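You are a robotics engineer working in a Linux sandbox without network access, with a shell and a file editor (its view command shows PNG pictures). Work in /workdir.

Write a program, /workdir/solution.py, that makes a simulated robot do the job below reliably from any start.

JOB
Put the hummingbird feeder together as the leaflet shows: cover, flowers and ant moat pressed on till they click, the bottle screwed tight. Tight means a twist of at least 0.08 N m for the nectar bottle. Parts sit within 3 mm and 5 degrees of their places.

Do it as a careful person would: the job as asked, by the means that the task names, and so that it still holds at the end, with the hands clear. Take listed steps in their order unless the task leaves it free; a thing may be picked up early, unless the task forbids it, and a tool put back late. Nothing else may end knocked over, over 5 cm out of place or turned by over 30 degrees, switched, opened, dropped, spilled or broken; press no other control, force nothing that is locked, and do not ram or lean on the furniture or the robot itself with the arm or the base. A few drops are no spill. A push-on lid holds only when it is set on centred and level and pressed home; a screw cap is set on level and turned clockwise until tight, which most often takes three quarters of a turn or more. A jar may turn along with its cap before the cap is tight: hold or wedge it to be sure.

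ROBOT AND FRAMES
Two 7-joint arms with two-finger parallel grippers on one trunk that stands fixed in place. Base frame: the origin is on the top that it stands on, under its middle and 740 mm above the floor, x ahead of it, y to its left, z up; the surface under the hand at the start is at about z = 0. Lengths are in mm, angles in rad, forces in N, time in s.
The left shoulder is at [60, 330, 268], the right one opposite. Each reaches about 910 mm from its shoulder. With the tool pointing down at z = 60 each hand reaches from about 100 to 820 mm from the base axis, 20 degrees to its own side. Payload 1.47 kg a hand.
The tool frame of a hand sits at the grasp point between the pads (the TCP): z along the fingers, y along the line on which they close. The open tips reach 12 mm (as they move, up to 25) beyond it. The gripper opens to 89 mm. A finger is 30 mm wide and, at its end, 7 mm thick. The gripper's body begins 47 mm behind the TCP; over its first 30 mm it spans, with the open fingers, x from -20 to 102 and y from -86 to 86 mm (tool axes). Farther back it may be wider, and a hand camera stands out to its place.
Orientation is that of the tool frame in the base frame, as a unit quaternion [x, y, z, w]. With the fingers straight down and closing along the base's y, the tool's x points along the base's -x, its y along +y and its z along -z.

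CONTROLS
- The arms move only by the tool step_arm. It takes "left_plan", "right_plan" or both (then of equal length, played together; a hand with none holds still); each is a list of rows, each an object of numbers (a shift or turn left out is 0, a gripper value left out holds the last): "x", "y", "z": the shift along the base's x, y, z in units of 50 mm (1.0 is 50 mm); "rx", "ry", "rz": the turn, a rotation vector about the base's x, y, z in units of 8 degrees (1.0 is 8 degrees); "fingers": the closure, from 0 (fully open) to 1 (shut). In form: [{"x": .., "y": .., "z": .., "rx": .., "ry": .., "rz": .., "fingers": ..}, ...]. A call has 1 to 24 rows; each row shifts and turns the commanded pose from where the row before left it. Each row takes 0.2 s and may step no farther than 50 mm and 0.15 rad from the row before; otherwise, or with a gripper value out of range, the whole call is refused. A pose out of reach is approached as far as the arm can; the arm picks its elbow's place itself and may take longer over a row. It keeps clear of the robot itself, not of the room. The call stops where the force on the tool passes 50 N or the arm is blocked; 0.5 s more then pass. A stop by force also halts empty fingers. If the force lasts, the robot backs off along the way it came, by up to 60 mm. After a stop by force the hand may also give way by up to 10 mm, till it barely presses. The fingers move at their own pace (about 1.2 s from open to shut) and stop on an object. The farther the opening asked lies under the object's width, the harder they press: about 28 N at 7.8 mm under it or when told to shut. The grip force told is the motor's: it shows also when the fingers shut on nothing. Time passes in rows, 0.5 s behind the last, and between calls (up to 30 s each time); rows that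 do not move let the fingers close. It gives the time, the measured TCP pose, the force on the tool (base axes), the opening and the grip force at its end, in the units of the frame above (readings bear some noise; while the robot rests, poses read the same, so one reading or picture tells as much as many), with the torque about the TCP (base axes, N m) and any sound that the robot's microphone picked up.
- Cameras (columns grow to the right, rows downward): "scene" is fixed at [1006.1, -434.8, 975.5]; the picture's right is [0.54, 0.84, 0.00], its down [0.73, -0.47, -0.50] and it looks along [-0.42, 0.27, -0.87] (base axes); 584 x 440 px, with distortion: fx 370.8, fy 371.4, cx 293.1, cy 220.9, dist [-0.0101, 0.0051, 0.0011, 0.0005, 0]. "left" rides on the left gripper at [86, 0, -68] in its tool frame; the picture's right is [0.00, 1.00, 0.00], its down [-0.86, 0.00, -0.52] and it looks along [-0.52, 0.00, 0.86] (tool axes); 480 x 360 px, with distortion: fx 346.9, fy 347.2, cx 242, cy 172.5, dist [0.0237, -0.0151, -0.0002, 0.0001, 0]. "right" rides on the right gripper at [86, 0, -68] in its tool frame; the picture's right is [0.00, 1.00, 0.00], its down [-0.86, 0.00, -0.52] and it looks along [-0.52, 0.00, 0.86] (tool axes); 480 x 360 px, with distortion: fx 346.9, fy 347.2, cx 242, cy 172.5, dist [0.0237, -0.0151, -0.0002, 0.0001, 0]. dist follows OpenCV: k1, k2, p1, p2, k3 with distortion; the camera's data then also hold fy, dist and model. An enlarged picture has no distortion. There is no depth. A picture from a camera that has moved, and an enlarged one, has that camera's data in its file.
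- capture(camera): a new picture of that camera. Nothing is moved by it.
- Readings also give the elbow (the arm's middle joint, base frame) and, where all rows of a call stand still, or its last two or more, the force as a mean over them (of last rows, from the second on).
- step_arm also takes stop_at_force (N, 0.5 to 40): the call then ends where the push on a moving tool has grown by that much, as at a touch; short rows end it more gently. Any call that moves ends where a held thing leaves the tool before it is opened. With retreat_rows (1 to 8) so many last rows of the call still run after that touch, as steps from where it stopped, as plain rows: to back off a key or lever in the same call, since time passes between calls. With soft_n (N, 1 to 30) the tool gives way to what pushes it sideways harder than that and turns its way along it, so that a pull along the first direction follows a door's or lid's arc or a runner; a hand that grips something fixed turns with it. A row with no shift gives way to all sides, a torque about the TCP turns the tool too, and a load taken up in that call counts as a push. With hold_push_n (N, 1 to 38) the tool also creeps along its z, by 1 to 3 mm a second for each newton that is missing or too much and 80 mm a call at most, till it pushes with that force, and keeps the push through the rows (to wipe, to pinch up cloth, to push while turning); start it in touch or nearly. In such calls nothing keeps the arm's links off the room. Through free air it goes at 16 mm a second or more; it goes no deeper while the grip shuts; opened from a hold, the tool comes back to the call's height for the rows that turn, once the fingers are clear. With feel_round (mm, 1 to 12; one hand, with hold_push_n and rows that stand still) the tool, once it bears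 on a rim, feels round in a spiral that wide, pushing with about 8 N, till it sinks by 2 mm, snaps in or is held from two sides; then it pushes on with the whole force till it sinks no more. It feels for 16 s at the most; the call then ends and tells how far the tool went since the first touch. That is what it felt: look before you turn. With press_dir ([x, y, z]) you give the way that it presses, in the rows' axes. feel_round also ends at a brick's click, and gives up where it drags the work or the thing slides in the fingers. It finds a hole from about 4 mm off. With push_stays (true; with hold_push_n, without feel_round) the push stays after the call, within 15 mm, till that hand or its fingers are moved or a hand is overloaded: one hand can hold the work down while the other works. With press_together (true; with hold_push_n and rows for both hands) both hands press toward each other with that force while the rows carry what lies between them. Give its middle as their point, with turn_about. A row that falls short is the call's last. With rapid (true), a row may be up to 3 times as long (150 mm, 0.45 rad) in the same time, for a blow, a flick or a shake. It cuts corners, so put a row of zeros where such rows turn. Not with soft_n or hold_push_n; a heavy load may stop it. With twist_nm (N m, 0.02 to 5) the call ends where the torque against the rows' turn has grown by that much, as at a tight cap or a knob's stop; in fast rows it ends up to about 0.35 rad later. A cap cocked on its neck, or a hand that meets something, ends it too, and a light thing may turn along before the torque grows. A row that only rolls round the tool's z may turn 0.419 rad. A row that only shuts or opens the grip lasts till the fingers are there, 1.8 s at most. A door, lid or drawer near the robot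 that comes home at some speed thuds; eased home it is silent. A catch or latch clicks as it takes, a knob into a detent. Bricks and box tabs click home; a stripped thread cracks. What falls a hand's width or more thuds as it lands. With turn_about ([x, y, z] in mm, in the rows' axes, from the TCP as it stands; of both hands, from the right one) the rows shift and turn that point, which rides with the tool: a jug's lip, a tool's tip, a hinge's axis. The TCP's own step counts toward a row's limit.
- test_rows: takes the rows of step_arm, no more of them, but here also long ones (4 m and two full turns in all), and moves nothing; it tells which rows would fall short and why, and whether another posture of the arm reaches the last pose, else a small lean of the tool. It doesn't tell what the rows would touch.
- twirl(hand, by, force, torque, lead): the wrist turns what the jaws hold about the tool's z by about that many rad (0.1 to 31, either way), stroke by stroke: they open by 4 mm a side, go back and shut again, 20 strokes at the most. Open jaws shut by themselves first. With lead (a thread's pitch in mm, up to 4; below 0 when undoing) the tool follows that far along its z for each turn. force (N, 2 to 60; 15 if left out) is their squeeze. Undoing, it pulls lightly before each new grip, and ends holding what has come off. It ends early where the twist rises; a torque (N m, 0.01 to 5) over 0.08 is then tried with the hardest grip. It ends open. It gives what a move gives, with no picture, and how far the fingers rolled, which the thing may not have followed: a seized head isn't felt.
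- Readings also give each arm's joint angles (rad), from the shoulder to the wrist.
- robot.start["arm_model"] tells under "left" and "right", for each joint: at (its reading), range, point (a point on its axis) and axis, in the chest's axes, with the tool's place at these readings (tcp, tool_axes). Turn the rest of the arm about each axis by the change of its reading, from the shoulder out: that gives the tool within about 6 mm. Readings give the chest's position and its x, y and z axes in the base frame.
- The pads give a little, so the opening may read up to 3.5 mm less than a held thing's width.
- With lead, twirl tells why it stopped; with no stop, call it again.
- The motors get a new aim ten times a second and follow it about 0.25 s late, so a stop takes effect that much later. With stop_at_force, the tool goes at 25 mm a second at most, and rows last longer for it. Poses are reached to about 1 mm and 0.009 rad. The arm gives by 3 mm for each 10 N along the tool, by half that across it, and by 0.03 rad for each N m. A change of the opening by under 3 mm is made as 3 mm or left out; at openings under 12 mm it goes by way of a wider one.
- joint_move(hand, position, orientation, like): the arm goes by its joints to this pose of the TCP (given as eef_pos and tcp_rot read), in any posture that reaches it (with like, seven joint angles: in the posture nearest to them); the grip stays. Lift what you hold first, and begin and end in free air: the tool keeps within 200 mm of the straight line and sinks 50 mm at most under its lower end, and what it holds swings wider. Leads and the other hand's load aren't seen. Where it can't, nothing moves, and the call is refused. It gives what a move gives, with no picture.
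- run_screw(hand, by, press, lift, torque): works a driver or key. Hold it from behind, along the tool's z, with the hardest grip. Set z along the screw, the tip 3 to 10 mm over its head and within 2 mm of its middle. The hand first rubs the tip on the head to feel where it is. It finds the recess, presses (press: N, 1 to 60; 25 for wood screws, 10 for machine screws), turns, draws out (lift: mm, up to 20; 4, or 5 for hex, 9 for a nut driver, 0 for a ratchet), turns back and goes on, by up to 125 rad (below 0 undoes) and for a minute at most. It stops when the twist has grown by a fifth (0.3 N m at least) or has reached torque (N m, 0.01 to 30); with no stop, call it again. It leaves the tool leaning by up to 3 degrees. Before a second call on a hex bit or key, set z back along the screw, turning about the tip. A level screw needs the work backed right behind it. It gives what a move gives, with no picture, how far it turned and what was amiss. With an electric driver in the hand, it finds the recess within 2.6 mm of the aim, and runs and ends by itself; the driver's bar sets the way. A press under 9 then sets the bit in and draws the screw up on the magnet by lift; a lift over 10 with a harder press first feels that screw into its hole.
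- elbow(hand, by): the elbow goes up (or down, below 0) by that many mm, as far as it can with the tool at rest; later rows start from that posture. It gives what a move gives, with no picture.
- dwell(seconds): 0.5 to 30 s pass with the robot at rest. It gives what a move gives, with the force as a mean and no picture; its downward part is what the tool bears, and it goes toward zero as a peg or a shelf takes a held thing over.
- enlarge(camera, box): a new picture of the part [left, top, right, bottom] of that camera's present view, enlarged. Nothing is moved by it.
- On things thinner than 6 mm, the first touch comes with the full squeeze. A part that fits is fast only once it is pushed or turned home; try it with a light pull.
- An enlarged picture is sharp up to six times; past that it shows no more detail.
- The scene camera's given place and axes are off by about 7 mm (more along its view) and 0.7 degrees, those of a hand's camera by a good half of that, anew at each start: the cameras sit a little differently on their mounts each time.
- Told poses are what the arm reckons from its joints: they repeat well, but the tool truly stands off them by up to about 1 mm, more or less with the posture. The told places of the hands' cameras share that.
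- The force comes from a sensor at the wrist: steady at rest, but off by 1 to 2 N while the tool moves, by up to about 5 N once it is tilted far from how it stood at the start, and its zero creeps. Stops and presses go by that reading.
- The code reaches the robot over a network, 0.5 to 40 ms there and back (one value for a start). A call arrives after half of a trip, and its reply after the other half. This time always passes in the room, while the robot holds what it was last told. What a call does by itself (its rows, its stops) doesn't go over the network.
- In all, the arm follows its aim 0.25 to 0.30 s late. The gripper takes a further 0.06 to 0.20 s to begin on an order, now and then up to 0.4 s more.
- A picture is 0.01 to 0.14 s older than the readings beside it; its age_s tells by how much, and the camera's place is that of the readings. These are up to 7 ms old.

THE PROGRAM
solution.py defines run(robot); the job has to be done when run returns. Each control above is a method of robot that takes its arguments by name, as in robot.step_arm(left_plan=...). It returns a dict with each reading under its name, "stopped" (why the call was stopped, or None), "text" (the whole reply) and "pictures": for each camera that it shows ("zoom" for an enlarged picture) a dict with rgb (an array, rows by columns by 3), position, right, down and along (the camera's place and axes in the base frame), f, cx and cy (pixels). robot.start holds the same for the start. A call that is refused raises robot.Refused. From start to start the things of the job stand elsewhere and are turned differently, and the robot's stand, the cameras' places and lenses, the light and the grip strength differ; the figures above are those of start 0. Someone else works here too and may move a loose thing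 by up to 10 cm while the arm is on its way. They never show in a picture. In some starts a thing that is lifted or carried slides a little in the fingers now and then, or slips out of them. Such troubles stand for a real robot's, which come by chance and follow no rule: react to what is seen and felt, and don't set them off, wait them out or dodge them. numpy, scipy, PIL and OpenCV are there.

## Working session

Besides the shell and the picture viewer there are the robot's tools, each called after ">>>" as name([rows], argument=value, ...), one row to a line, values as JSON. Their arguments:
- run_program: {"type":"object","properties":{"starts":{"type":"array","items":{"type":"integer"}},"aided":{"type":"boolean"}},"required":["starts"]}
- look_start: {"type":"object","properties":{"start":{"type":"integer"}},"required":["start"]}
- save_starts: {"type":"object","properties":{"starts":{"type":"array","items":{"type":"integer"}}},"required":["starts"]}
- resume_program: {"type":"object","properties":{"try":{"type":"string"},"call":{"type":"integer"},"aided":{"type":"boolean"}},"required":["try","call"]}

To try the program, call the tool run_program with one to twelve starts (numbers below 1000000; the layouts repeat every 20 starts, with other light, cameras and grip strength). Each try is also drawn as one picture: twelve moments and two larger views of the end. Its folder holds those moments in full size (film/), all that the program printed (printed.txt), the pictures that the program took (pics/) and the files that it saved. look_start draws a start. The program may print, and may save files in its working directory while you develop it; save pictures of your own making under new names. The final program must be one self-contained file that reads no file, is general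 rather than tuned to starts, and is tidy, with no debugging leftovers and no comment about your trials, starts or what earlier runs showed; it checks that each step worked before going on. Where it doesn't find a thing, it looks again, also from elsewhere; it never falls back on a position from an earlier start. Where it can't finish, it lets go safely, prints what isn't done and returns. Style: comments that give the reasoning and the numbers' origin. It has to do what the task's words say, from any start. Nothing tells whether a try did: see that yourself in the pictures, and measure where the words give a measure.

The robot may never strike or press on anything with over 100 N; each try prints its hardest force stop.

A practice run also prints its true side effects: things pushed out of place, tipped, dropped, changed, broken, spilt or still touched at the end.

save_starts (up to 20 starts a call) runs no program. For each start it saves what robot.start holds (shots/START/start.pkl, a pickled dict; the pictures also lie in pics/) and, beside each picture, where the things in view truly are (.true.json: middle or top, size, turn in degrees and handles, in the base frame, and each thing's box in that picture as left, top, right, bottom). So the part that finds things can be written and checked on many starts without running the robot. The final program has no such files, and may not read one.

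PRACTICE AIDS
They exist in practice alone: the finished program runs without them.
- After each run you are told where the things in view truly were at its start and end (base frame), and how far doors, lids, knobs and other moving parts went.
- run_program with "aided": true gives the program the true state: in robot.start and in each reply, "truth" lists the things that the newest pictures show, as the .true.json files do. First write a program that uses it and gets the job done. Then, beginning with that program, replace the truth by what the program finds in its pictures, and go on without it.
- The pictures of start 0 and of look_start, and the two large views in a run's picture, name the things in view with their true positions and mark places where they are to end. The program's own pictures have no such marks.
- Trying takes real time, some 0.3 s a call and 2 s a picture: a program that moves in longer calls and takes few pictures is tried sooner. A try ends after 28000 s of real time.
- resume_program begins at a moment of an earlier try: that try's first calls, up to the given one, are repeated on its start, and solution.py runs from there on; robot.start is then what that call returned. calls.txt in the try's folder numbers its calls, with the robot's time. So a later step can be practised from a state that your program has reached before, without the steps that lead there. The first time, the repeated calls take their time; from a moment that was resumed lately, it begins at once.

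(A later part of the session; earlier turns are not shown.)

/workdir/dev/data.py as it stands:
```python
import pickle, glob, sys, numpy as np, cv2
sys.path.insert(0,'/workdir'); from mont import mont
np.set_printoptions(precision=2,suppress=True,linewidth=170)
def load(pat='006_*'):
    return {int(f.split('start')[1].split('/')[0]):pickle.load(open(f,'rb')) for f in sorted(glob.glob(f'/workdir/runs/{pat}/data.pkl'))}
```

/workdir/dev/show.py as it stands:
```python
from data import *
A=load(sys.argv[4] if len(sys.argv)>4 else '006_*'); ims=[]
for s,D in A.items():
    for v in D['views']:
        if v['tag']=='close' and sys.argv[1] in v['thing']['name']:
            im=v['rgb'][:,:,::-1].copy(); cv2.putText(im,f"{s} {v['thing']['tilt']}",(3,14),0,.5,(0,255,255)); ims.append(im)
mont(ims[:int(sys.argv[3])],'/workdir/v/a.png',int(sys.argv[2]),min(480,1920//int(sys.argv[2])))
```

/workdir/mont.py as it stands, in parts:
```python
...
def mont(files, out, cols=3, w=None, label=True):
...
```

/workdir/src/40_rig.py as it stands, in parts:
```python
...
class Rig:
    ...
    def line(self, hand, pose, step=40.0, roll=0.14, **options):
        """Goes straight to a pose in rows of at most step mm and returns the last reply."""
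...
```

View /workdir/v/a.png

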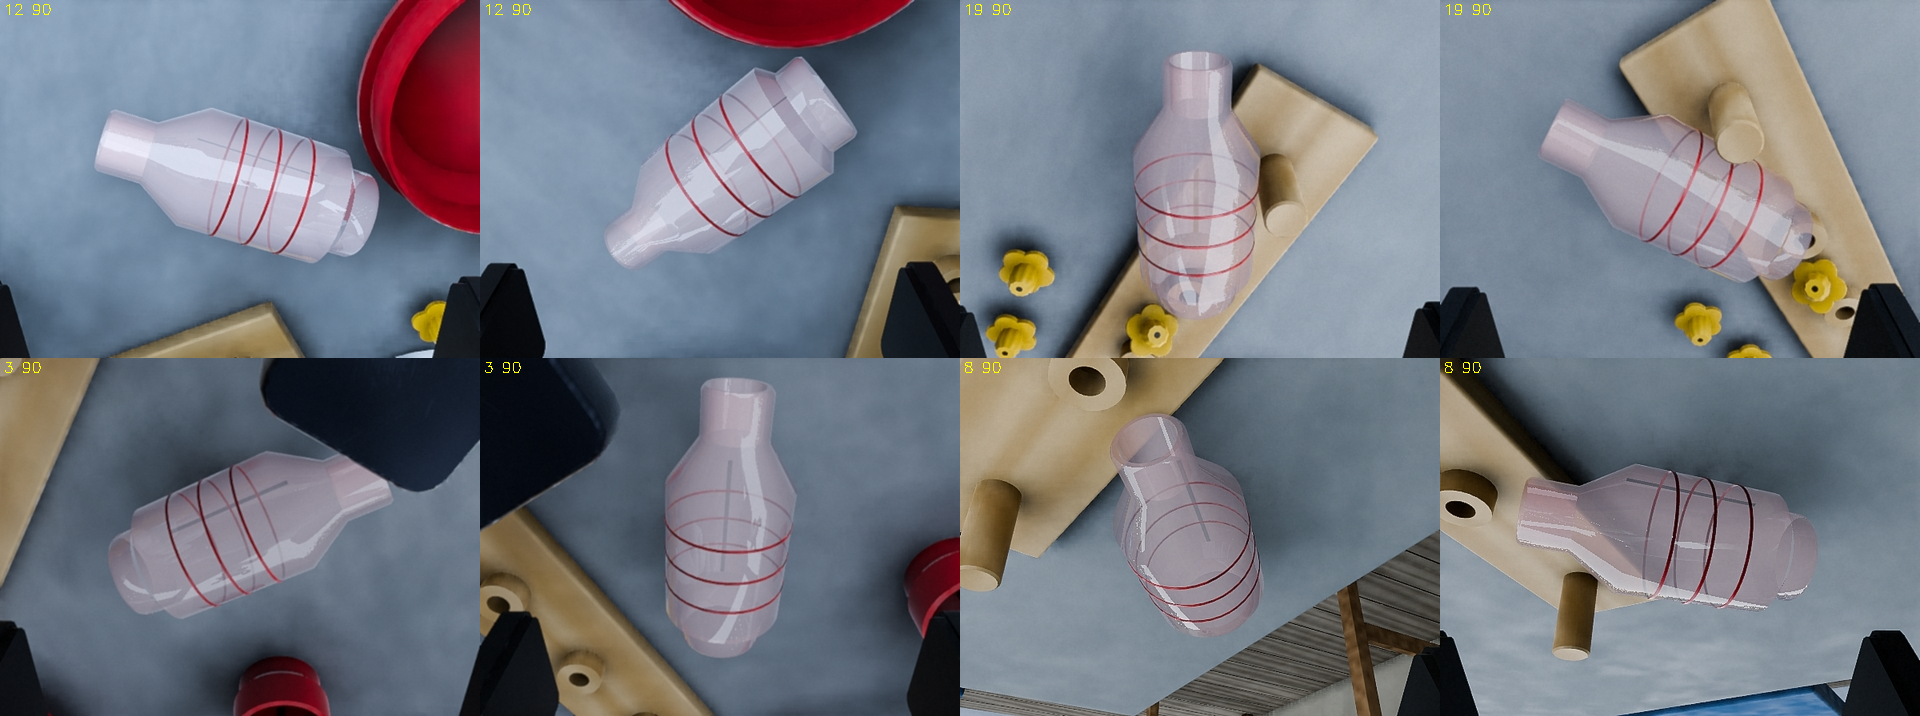

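```bash
cd /workdir/dev && python3 show.py moat 4 8 && cp ../v/a.png ../v/b.png && python3 show.py flower 8 48
```

```text
(no output)
```

View /workdir/v/b.png

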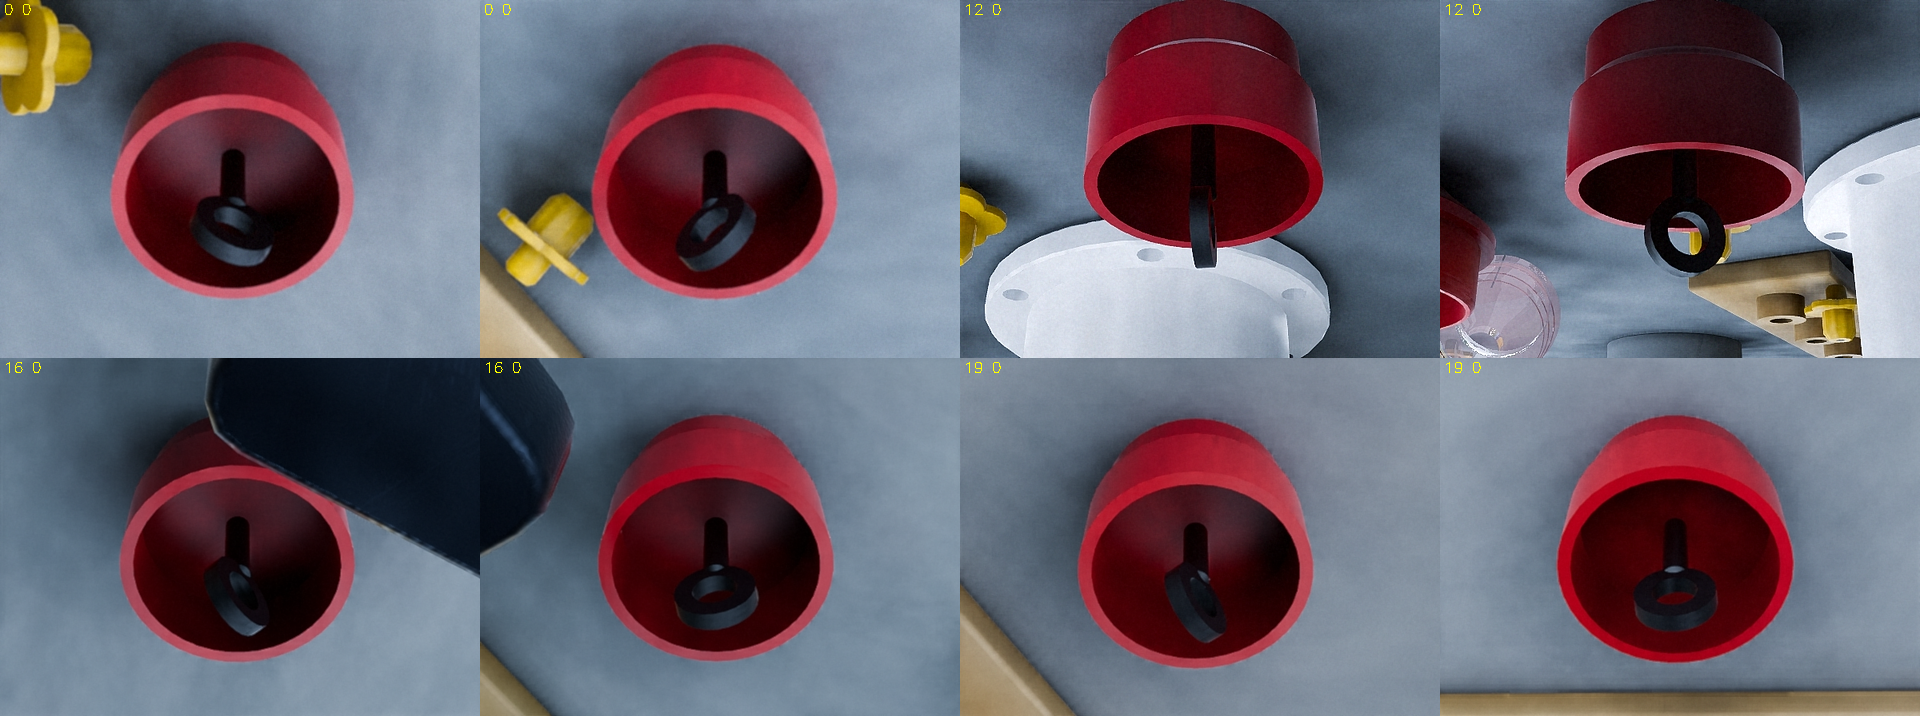

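View /workdir/v/a.png

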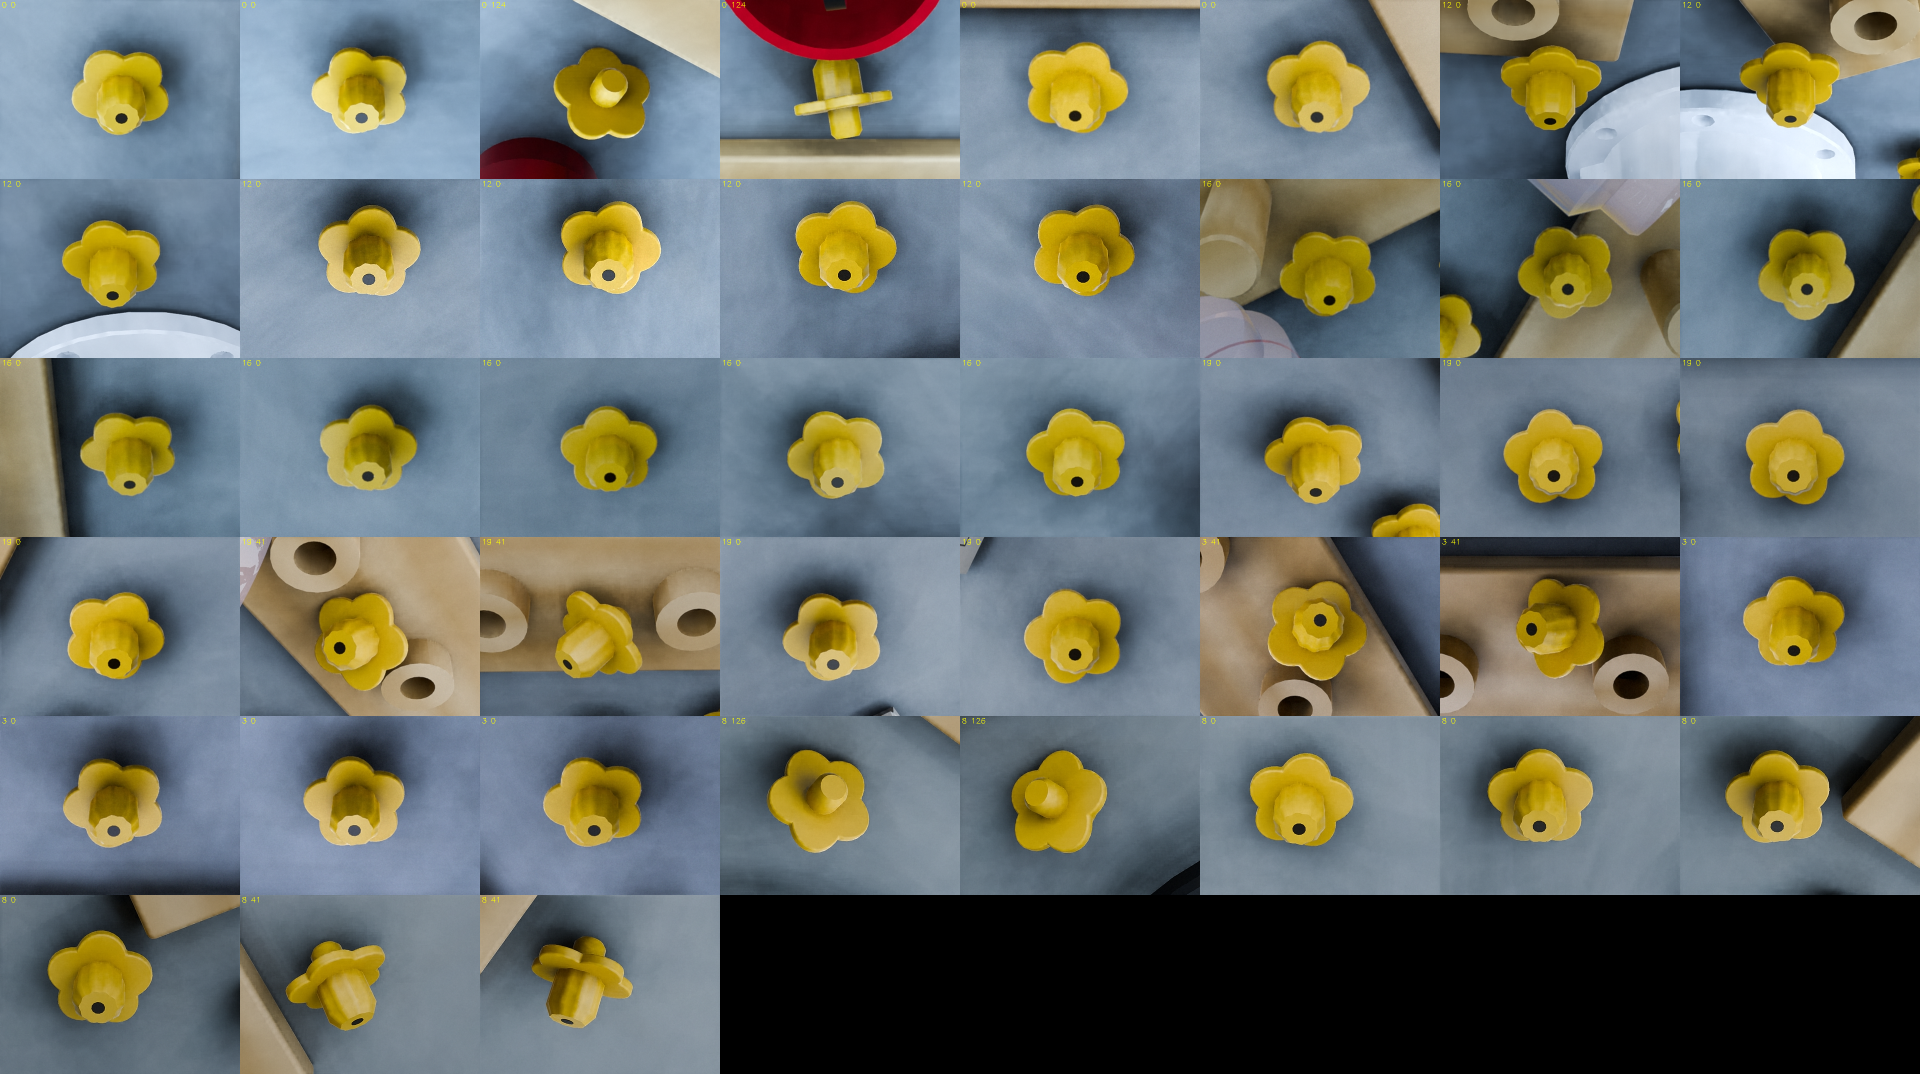

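```bash
cd /workdir/dev && cat > t.py <<'EOF'
from data import *
A=load(); ims=[]
for s in (0,8,19):
    for v in A[s]['views']:
        if v['tag']=='finger':
            ims.append((255*(v['rgb'][:,:,::-1]/255.)**.55).astype('u1'))
mont(ims,'/workdir/v/a.png',4,480)
v=[v for v in A[0]['views'] if v['tag']=='finger'][0]; print(v['rgb'].shape,v['focal'],v['middle'],v['width'])
EOF
python3 t.py
```

```text
(358, 480, 3) [833.8 833.8] [578.7 -89.5] 88.9
```

View /workdir/v/a.png

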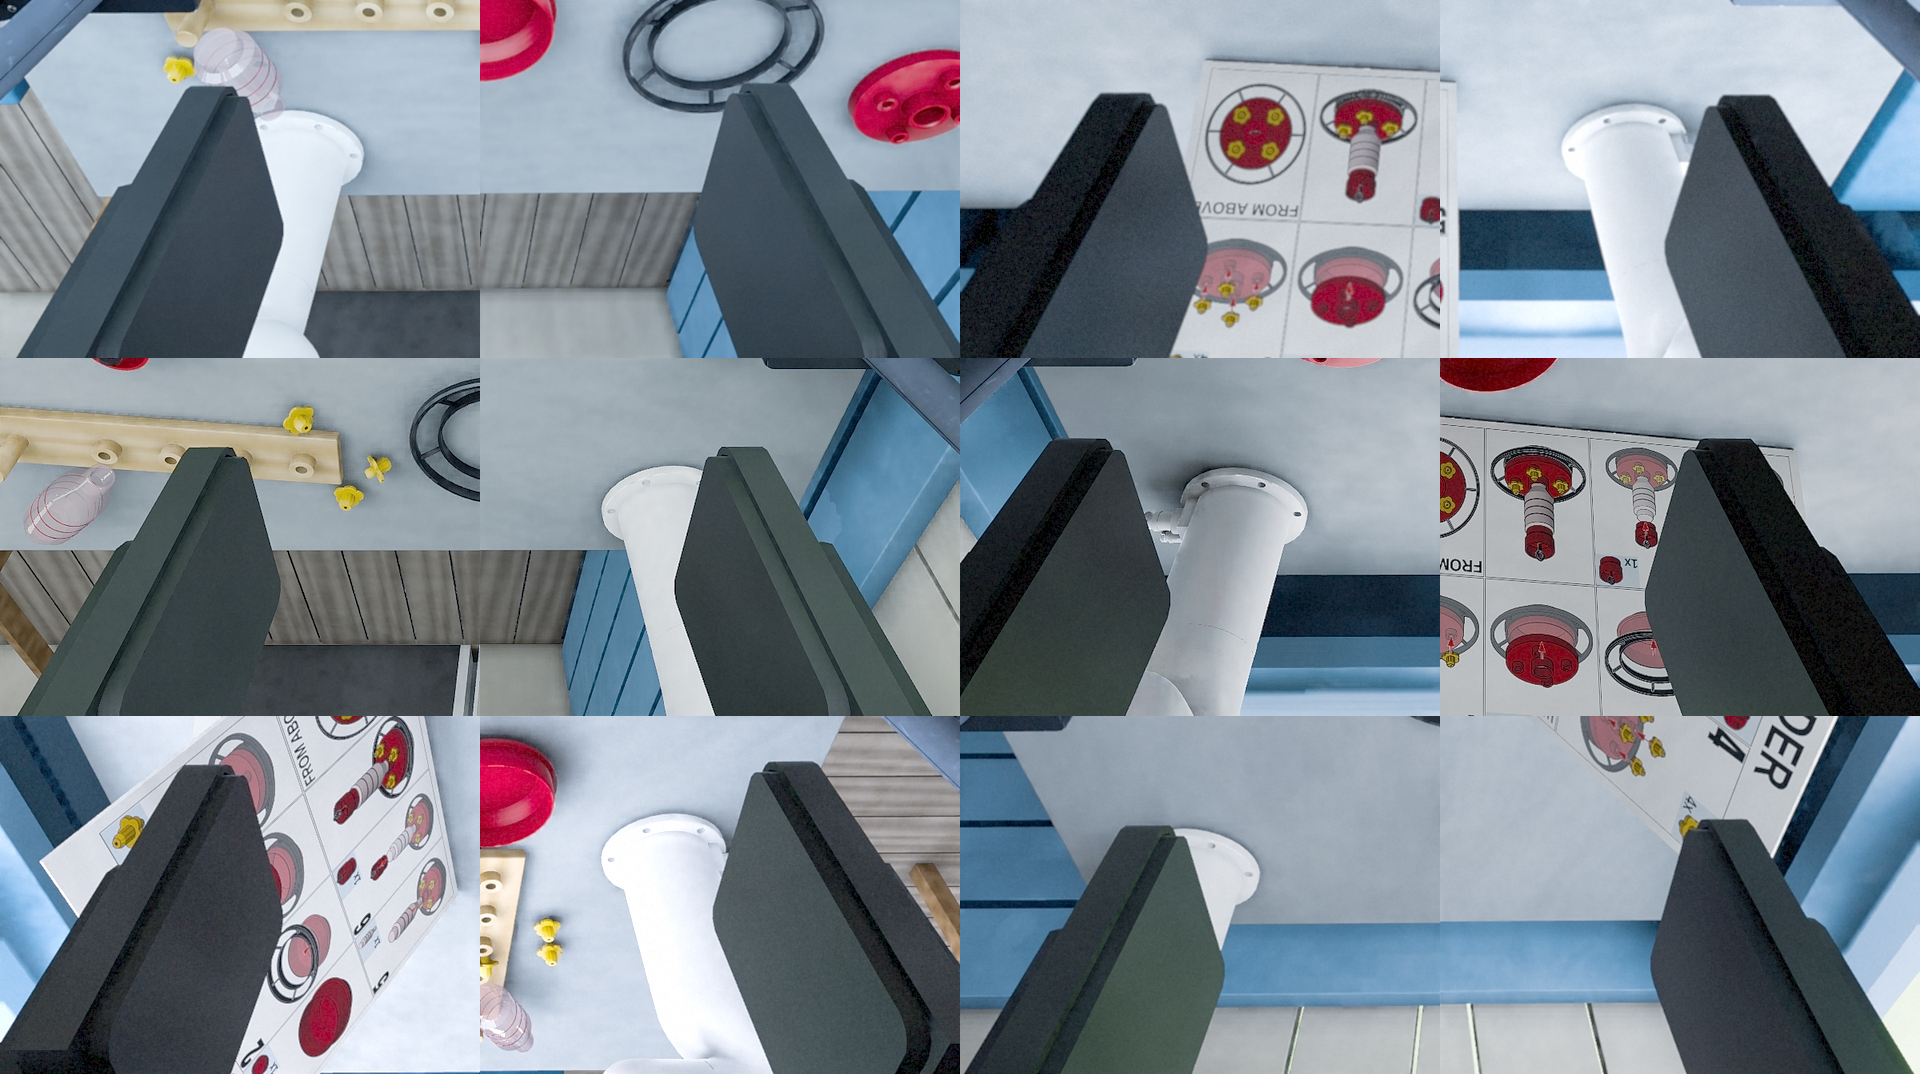

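```bash
cd /workdir/dev && cat > t.py <<'EOF'
from data import *
A=load(); ims=[]
for s in (0,3,19):
    for v in A[s]['views']:
        if v['tag']=='pairA': ims.append(v['rgb'][::-1,::-1,::-1].copy())
mont(ims,'/workdir/v/a.png',4,480)
EOF
python3 t.py
```

```text
(no output)
```

View /workdir/v/a.png

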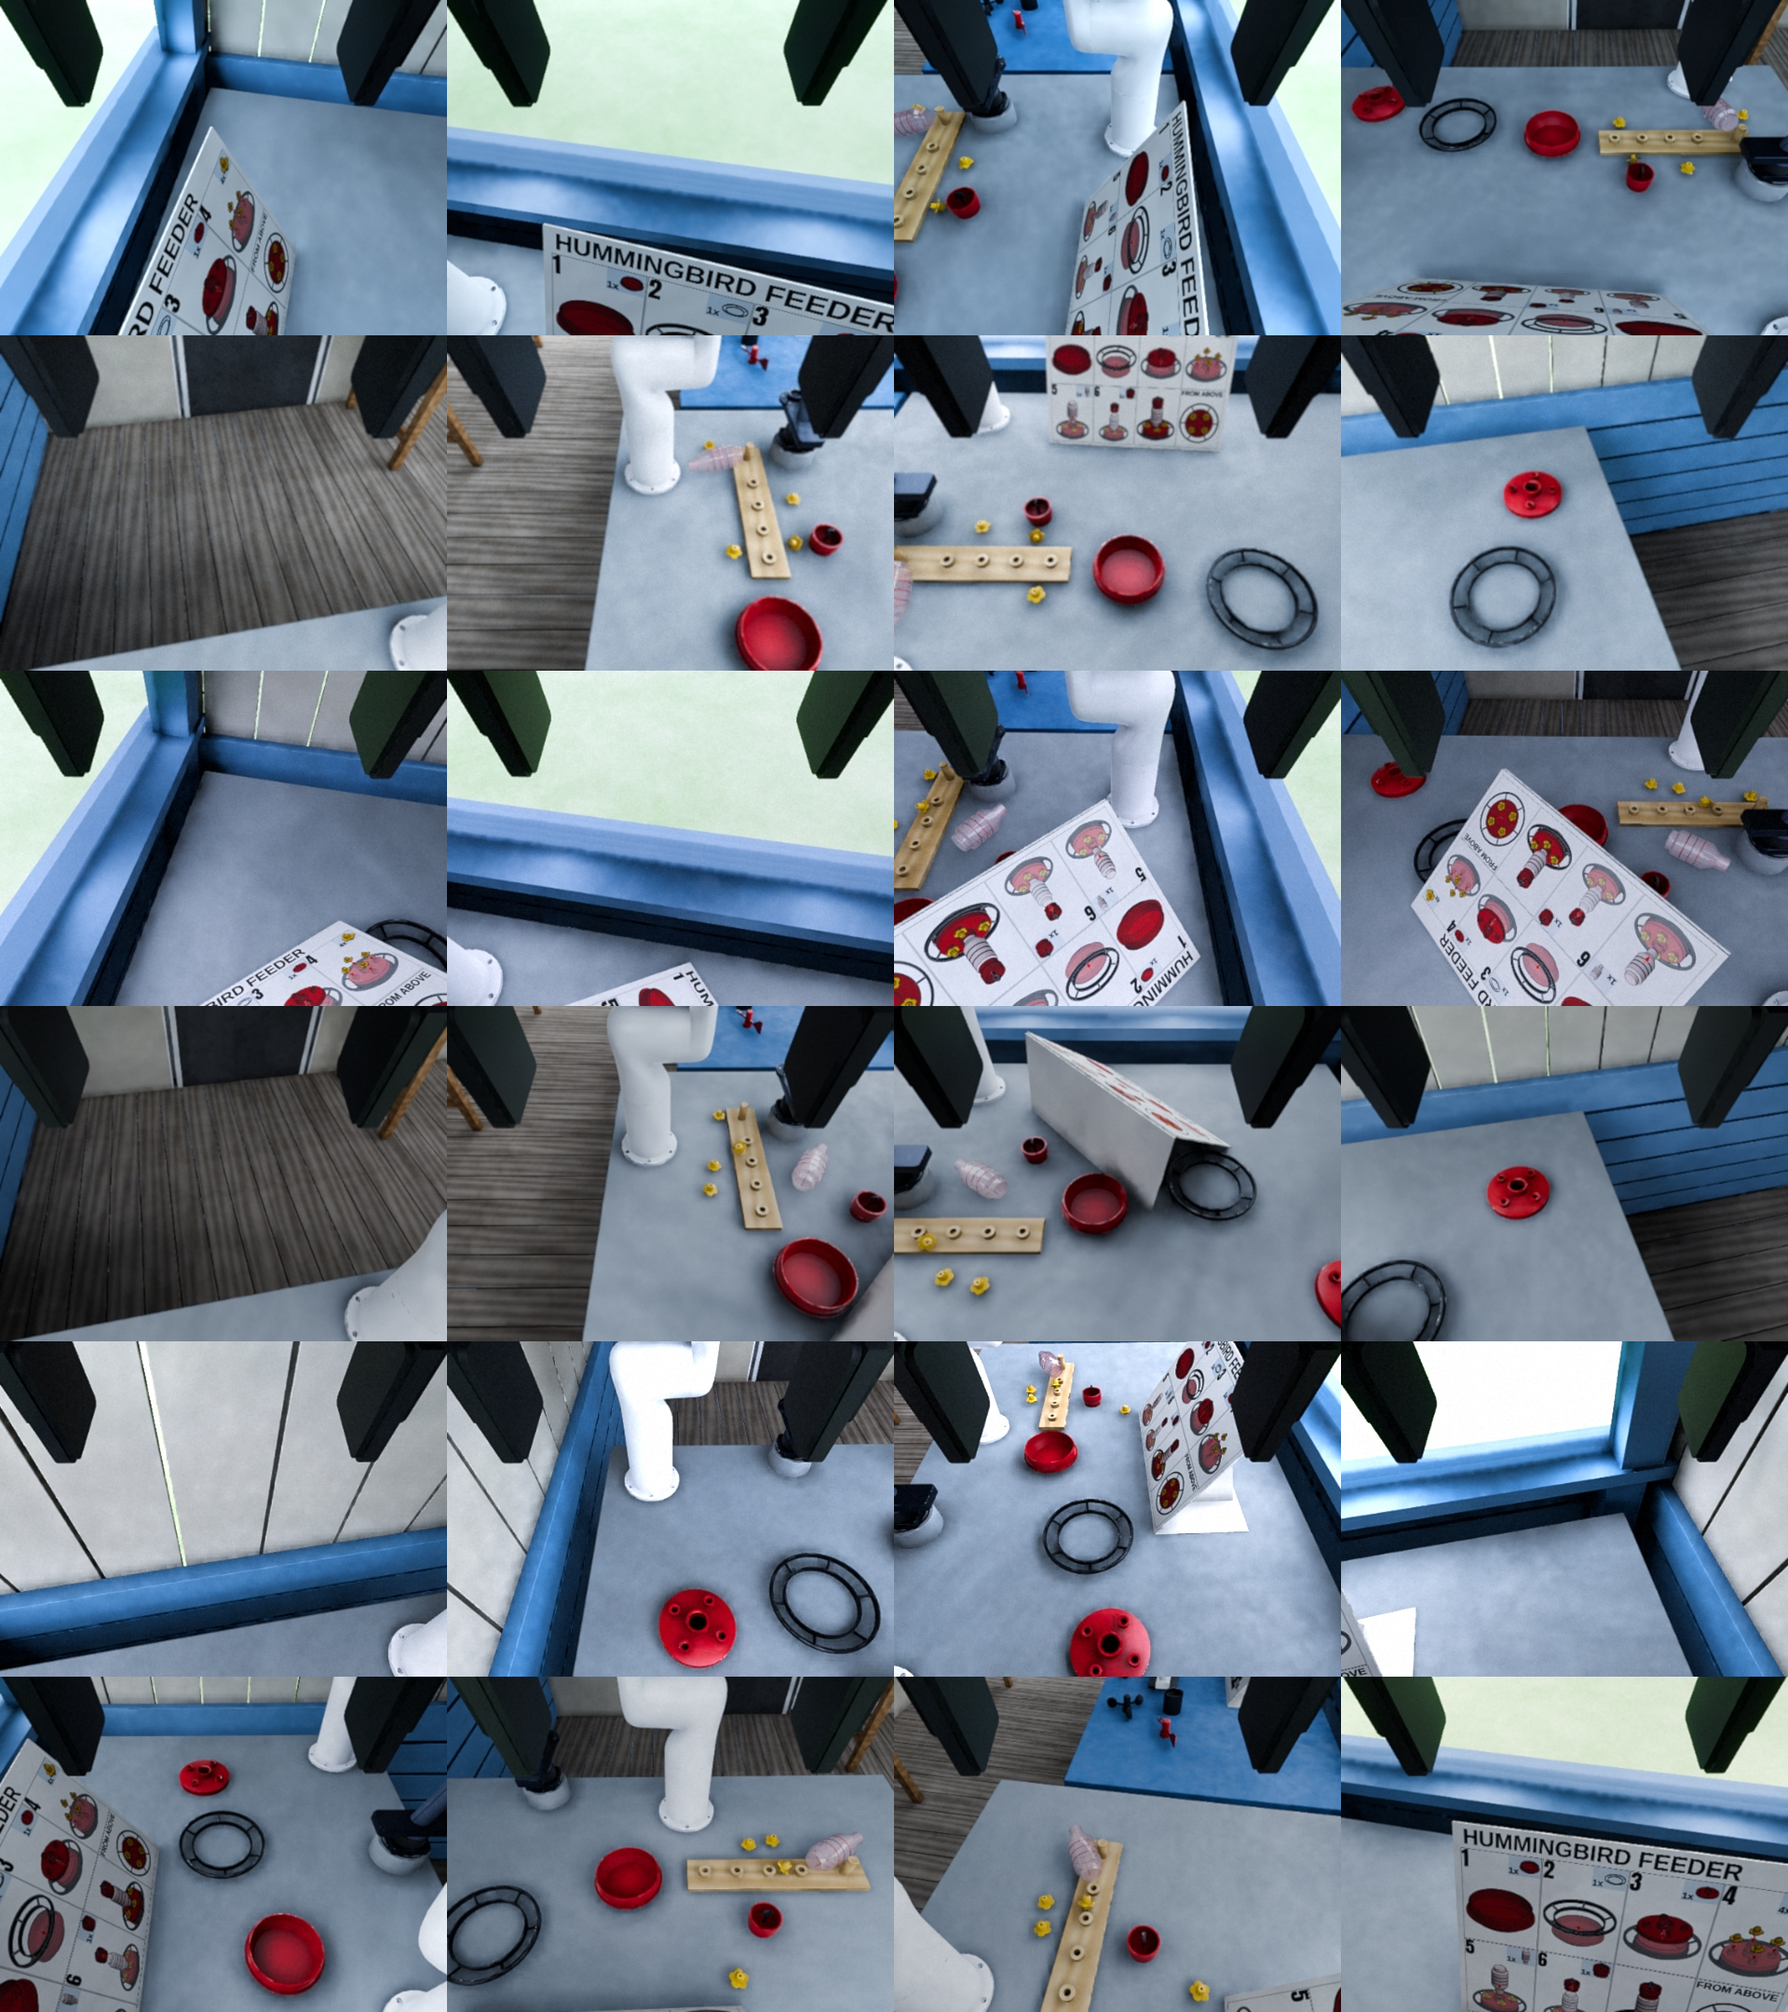

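```bash
cd /workdir/dev && cat > t.py <<'EOF'
from data import *
A=load(); ims=[]
def pr(v,P): x=(P-v['at'])@v['axes']; return x[...,:2]/x[...,2:]*v['focal']+v['middle']
for s in (12,3,8,19):
    for v in A[s]['views']:
        if v['tag']=='close' and 'bottle' in v['thing']['name']:
            t=v['thing']; print(s,t); c=np.array(t['centre']); a=np.radians(t['yaw']); u=np.array([np.cos(a),np.sin(a),0]); w=np.array([-u[1],u[0],0])
            im=v['rgb'][:,:,::-1].copy()
            for d,col in ((u,(0,0,255)),(w,(0,255,0))): cv2.line(im,tuple(pr(v,c).astype(int)),tuple(pr(v,c+60*d).astype(int)),col,1)
            ims.append(im)
mont(ims,'/workdir/v/a.png',4,480)
EOF
python3 t.py | cut -c1-260; grep -A12 -E "^(start )?(15|2|9)\b" ../v/truth.txt | head -60
```

```text
12 {'name': 'nectar bottle', 'centre': [171.0, -121.0, 27.0], 'size': [54.0, 54.0, 120.0], 'yaw': -170.0, 'tilt': 90, 'foot_top_z': [-9.0, 63.0]}
12 {'name': 'nectar bottle', 'centre': [171.0, -121.0, 27.0], 'size': [54.0, 54.0, 120.0], 'yaw': -170.0, 'tilt': 90, 'foot_top_z': [-9.0, 63.0]}
3 {'name': 'nectar bottle', 'centre': [142.0, 14.0, 27.0], 'size': [54.0, 54.0, 120.0], 'yaw': 146.0, 'tilt': 90, 'foot_top_z': [0.0, 54.0]}
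3 {'name': 'nectar bottle', 'centre': [142.0, 14.0, 27.0], 'size': [54.0, 54.0, 120.0], 'yaw': 146.0, 'tilt': 90, 'foot_top_z': [0.0, 54.0]}
8 {'name': 'nectar bottle', 'centre': [856.0, 293.0, 27.0], 'size': [54.0, 54.0, 120.0], 'yaw': -137.0, 'tilt': 90, 'foot_top_z': [0.0, 54.0]}
8 {'name': 'nectar bottle', 'centre': [856.0, 293.0, 27.0], 'size': [54.0, 54.0, 120.0], 'yaw': -137.0, 'tilt': 90, 'foot_top_z': [0.0, 54.0]}
19 {'name': 'nectar bottle', 'centre': [204.0, 616.0, 39.0], 'size': [54.0, 54.0, 120.0], 'yaw': 23.0, 'tilt': 90, 'foot_top_z': [12.0, 66.0]}
19 {'name': 'nectar bottle', 'centre': [204.0, 616.0, 39.0], 'size': [54.0, 54.0, 120.0], 'yaw': 23.0, 'tilt': 90, 'foot_top_z': [12.0, 66.0]}
```

View /workdir/v/a.png

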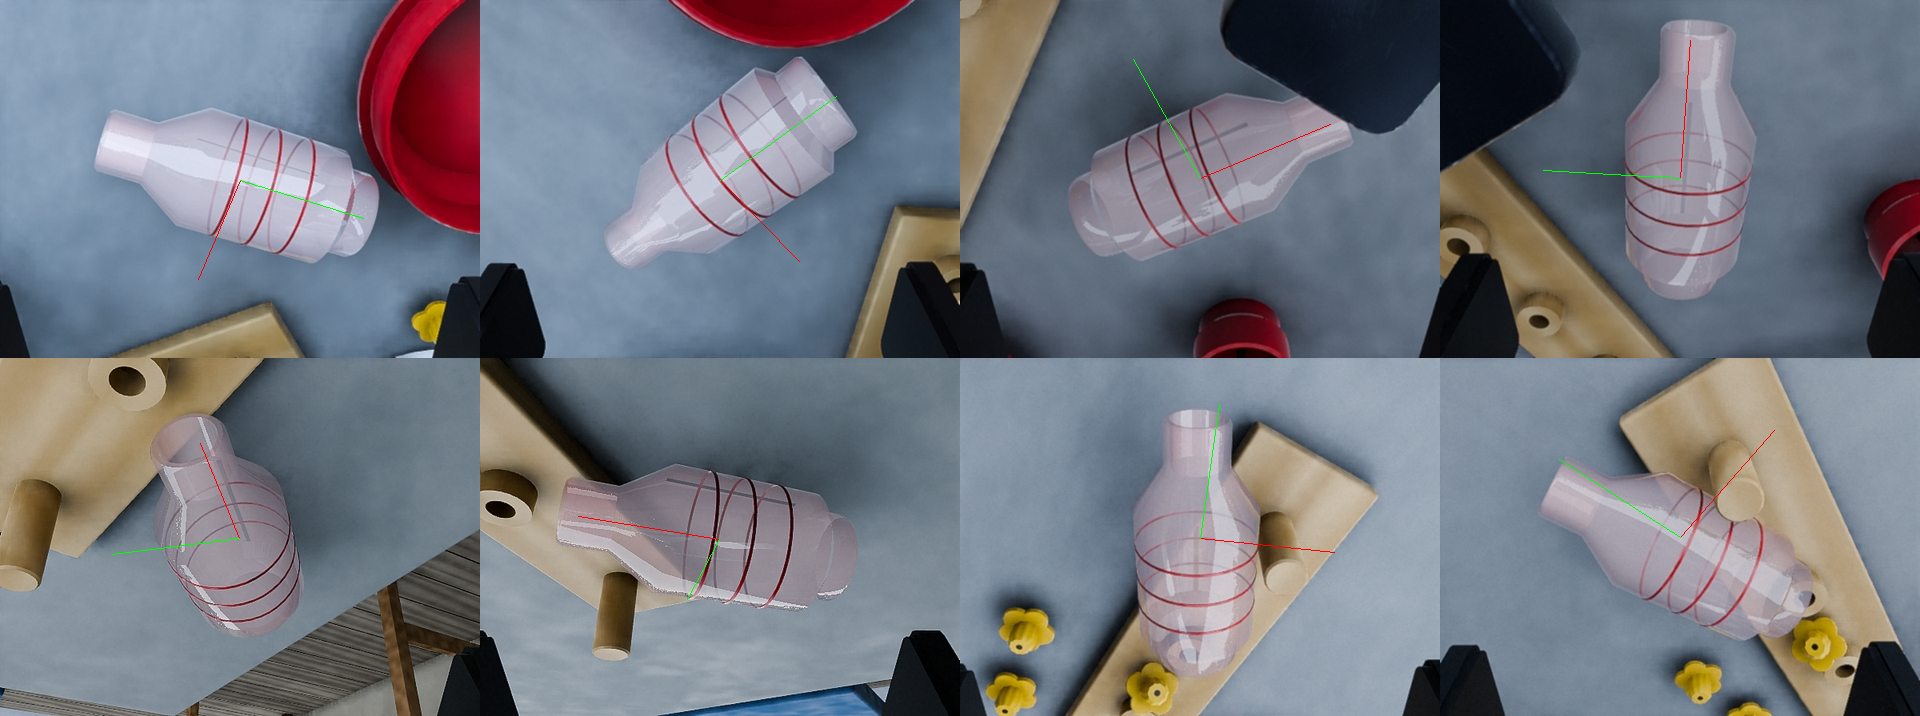

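```bash
cd /workdir && cut -c1-330 v/truth.txt | head -70
```

```text
== 0 [390.3, 33.6, 308.1] [665.2, -330.5, 216.1] [1006.1 -434.8  975.5] [-0.0, 0.1, 268.1]
   der basin [432, -124, 20] [132, 132, 40] -155 0 
   erch ring [656, -168, 10] [183, 183, 19] -83 0 
   der cover [872, -249, 15] [129, 129, 30] -59 0 
   ic flower [-26, -193, 13] [29, 28, 25] 152 0 
   ic flower [145, -29, 13] [29, 28, 25] -149 0 
   ic flower [255, -51, 11] [29, 28, 25] -11 124 
   ar bottle [43, -188, 29] [54, 54, 120] -134 78 
   ant moat [253, 2, 28] [56, 56, 55] -83 0 
   r leaflet [459, 313, 133] [420, 193, 265] -4 0 
   ing board [153, -109, 28] [345, 70, 55] 0 0 
== 1 [376.0, 108.9, 307.1] [428.0, -269.8, 321.0] [-313.5 -365.3  659.9] [-0.1, 0.2, 268.0]
   der basin [450, -144, 20] [132, 132, 40] -85 0 
   erch ring [681, -142, 10] [183, 183, 19] -8 0 
   der cover [869, -12, 15] [129, 129, 30] -95 0 
   ic flower [237, 52, 13] [29, 28, 25] -54 0 
   ic flower [361, 3, 13] [29, 28, 25] -84 0 
   ic flower [-7, -131, 25] [29, 28, 25] -68 0 
   ic flower [144, -121, 25] [29, 28, 25] 65 7 
   ar bottle [203, -191, 27] [54, 54, 120] 17 90 
   ant moat [137, 71, 28] [56, 56, 55] 46 0 
   r leaflet [513, 271, 133] [420, 193, 265] -19 0 
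   ing board [153, -110, 28] [345, 70, 55] 0 0 
== 2 [407.4, 478.9, 256.6] [454.7, 88.5, 286.9] [-103.7  987.2  552.4] [0.1, -0.0, 268.0]
   der basin [194, 195, 20] [132, 132, 40] 179 0 
   erch ring [386, 60, 10] [183, 183, 19] -92 0 
   der cover [304, -222, 15] [129, 129, 30] 177 0 
   ic flower [394, 522, 13] [29, 28, 25] -31 0 
   ic flower [166, 563, 25] [29, 28, 25] -167 0 
   ic flower [383, 381, 13] [29, 28, 25] -4 0 
   ar bottle [349, 444, 27] [54, 54, 120] -8 90 
   ant moat [415, 321, 28] [56, 56, 55] -177 0 
   r leaflet [614, 249, 133] [420, 193, 265] -93 0 
   ing board [194, 539, 28] [345, 70, 55] -85 0 
== 3 [454.4, 88.3, 277.9] [416.8, -311.8, 339.1] [ 1203.3 -1098.4  1338.5] [0.0, -0.0, 268.2]
   der basin [377, -45, 20] [132, 132, 40] -107 0 
   erch ring [614, 10, 10] [183, 183, 19] 92 0 
   der cover [811, -223, 15] [129, 129, 30] 89 0 
   ic flower [-34, -161, 13] [29, 28, 25] -63 0 
   ic flower [193, -202, 13] [29, 28, 25] 98 0 
   ic flower [130, -188, 13] [29, 28, 25] 43 0 
   ic flower [87, -129, 24] [29, 28, 25] 119 41 
   ar bottle [142, 14, 27] [54, 54, 120] 146 90 
   ant moat [242, 94, 28] [56, 56, 55] -87 0 
   r leaflet [454, 196, 76] [420, 193, 265] -48 99 
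== 4 [69.0, 730.3, 343.7] [389.3, 48.8, 325.1] [-322.3 1173.9  360.8] [0.1, 0.0, 268.0]
   der basin [285, 239, 20] [132, 132, 40] -82 0 
   erch ring [211, 33, 10] [183, 183, 19] 178 0 
   der cover [342, -215, 15] [129, 129, 30] -113 0 
   ic flower [169, 261, 13] [29, 28, 25] 55 0 
   ic flower [360, 533, 13] [29, 28, 25] -51 0 
   ic flower [260, 438, 12] [29, 28, 25] -5 41 
   ic flower [159, 633, 13] [29, 28, 25] 24 0 
   ar bottle [14, 796, 27] [54, 54, 120] 153 90 
   ant moat [339, 464, 28] [56, 56, 55] 10 0 
   r leaflet [615, 90, 133] [420, 193, 265] -90 0 
   ing board [212, 538, 28] [345, 70, 55] -93 0 
== 5 [366.2, 525.7, 353.9] [389.5, 37.6, 282.0] [-35.5 977.2 756.2] [0.1, 0.1, 267.8]
   der basin [206, 207, 20] [132, 132, 40] -147 0 
   erch ring [304, -34, 10] [183, 183, 19] 49 0 
   der cover [297, -250, 15] [129, 129, 30] 0 0 
   ic flower [143, 449, 25] [29, 28, 25] -84 0 
   ic flower [340, 297, 13] [29, 28, 25] 176 0 
   ic flower [316, 514, 13] [29, 28, 25] 106 0 
   ic flower [122, 586, 13] [29, 28, 25] 38 0 
   ar bottle [365, 421, 27] [54, 54, 120] 91 90 
   ant moat [355, 202, 28] [56, 56, 55] 147 0 
   r leaflet [632, 180, 133] [420, 193, 265] -102 0 
   ing board [175, 502, 28] [345, 70, 55] -93 0 
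== 6 [68.2, 730.4, 316.1] [462.6, 8.4, 296.7] [-912.6 1133.9 1131.6] [-0.1, -0.1, 268.0]
```

```bash
cd /workdir/dev && cat > t_site.py <<'EOF'
from data import *
import re
L={}
for line in open('../v/truth.txt'):
    if line.startswith('=='): s=int(line.split()[1]); L[s]=[]; continue
    m=re.match(r'\s*(.*?) (\[.*?\]) (\[.*?\]) (-?\d+) (\d+)',line)
    if m: L[s].append((m[1],np.array(eval(m[2])),eval(m[3]),np.radians(int(m[4])),int(m[5])))
pickle.dump(L,open('layouts.pkl','wb'))
g=np.stack(np.meshgrid(np.arange(100,700,5),np.arange(-400,400,5)),-1).reshape(-1,2)
ims=[]
for s,T in L.items():
    gap=np.linalg.norm(g,axis=1)-65-91.5
    im=np.full((420,400,3),255,'u1'); px=lambda p:(int((p[0]+200)/3),int((850-p[1])/3.5*3.5/3.5+0) if 0 else int((850-p[1])/3.4))
    px=lambda p:(int((p[0]+200)/3.4),int((850-p[1])/3.4))
    for n,c,sz,y,t in T:
        if 'leaflet' in n or 'board' in n:
            R=np.array([[np.cos(y),-np.sin(y)],[np.sin(y),np.cos(y)]]); h=np.array(sz[:2])/2 if not t else np.array([210,140])
            d=np.linalg.norm(np.maximum(abs((g-c[:2])@R)-h,0),axis=1)-91.5
            cv2.polylines(im,[np.array([px(c[:2]+R@(h*k)) for k in ((1,1),(1,-1),(-1,-1),(-1,1))])],True,(90,90,90))
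        else:
            r=sz[0]/2 if 'bottle' not in n else 55
            d=np.linalg.norm(g-c[:2],axis=1)-r-(66 if 'ring' in n else 91.5)
            cv2.circle(im,px(c),int(r/3.4),(0,0,255) if 'flower' not in n else (0,200,220))
            if 'basin' in n: B=c; continue
        gap=np.minimum(gap,d)
    dl=np.linalg.norm(g-[60,330],axis=1); dr=np.linalg.norm(g-[60,-330],axis=1)
    ok=(np.minimum(dl,dr)>255)&(np.maximum(dl,dr)<650)
    for p in g[ok&(gap>6)]: cv2.circle(im,px(p),1,(0,200,0))
    for y in (330,-330): cv2.circle(im,px((60,y)),18,(0,0,0),-1)
    cv2.circle(im,px((0,0)),15,(0,0,0),-1); cv2.putText(im,str(s),(5,20),0,.6,(0,0,0))
    k=np.argmax(np.where(ok,gap,-999)); print(s,g[k],round(gap[k]),end=' | ')
    ims.append(im[:,:350])
mont(ims,'/workdir/v/a.png',7,270)
EOF
python3 t_site.py
```

```text
0 [490  25] 97 | 1 [525   5] 57 | 2 [ 515 -130] 72 | 3 [ 400 -220] 98 | 4 [350 225] 77 | 5 [ 490 -155] 56 | 6 [ 410 -215] 85 | 7 [275 185] 31 | 8 [410 -30] 61 | 9 [ 430 -115] 27 | 10 [ 535 -110] 80 | 11 [345 250] 187 | 12 [310 265] 105 | 13 [ 515 -130] 103 | 14 [ 525 -120] 70 | 15 [170 -95] 36 | 16 [ 300 -240] 126 | 17 [290 185] 66 | 18 [ 515 -130] 48 | 19 [260 170] 61 | 
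```

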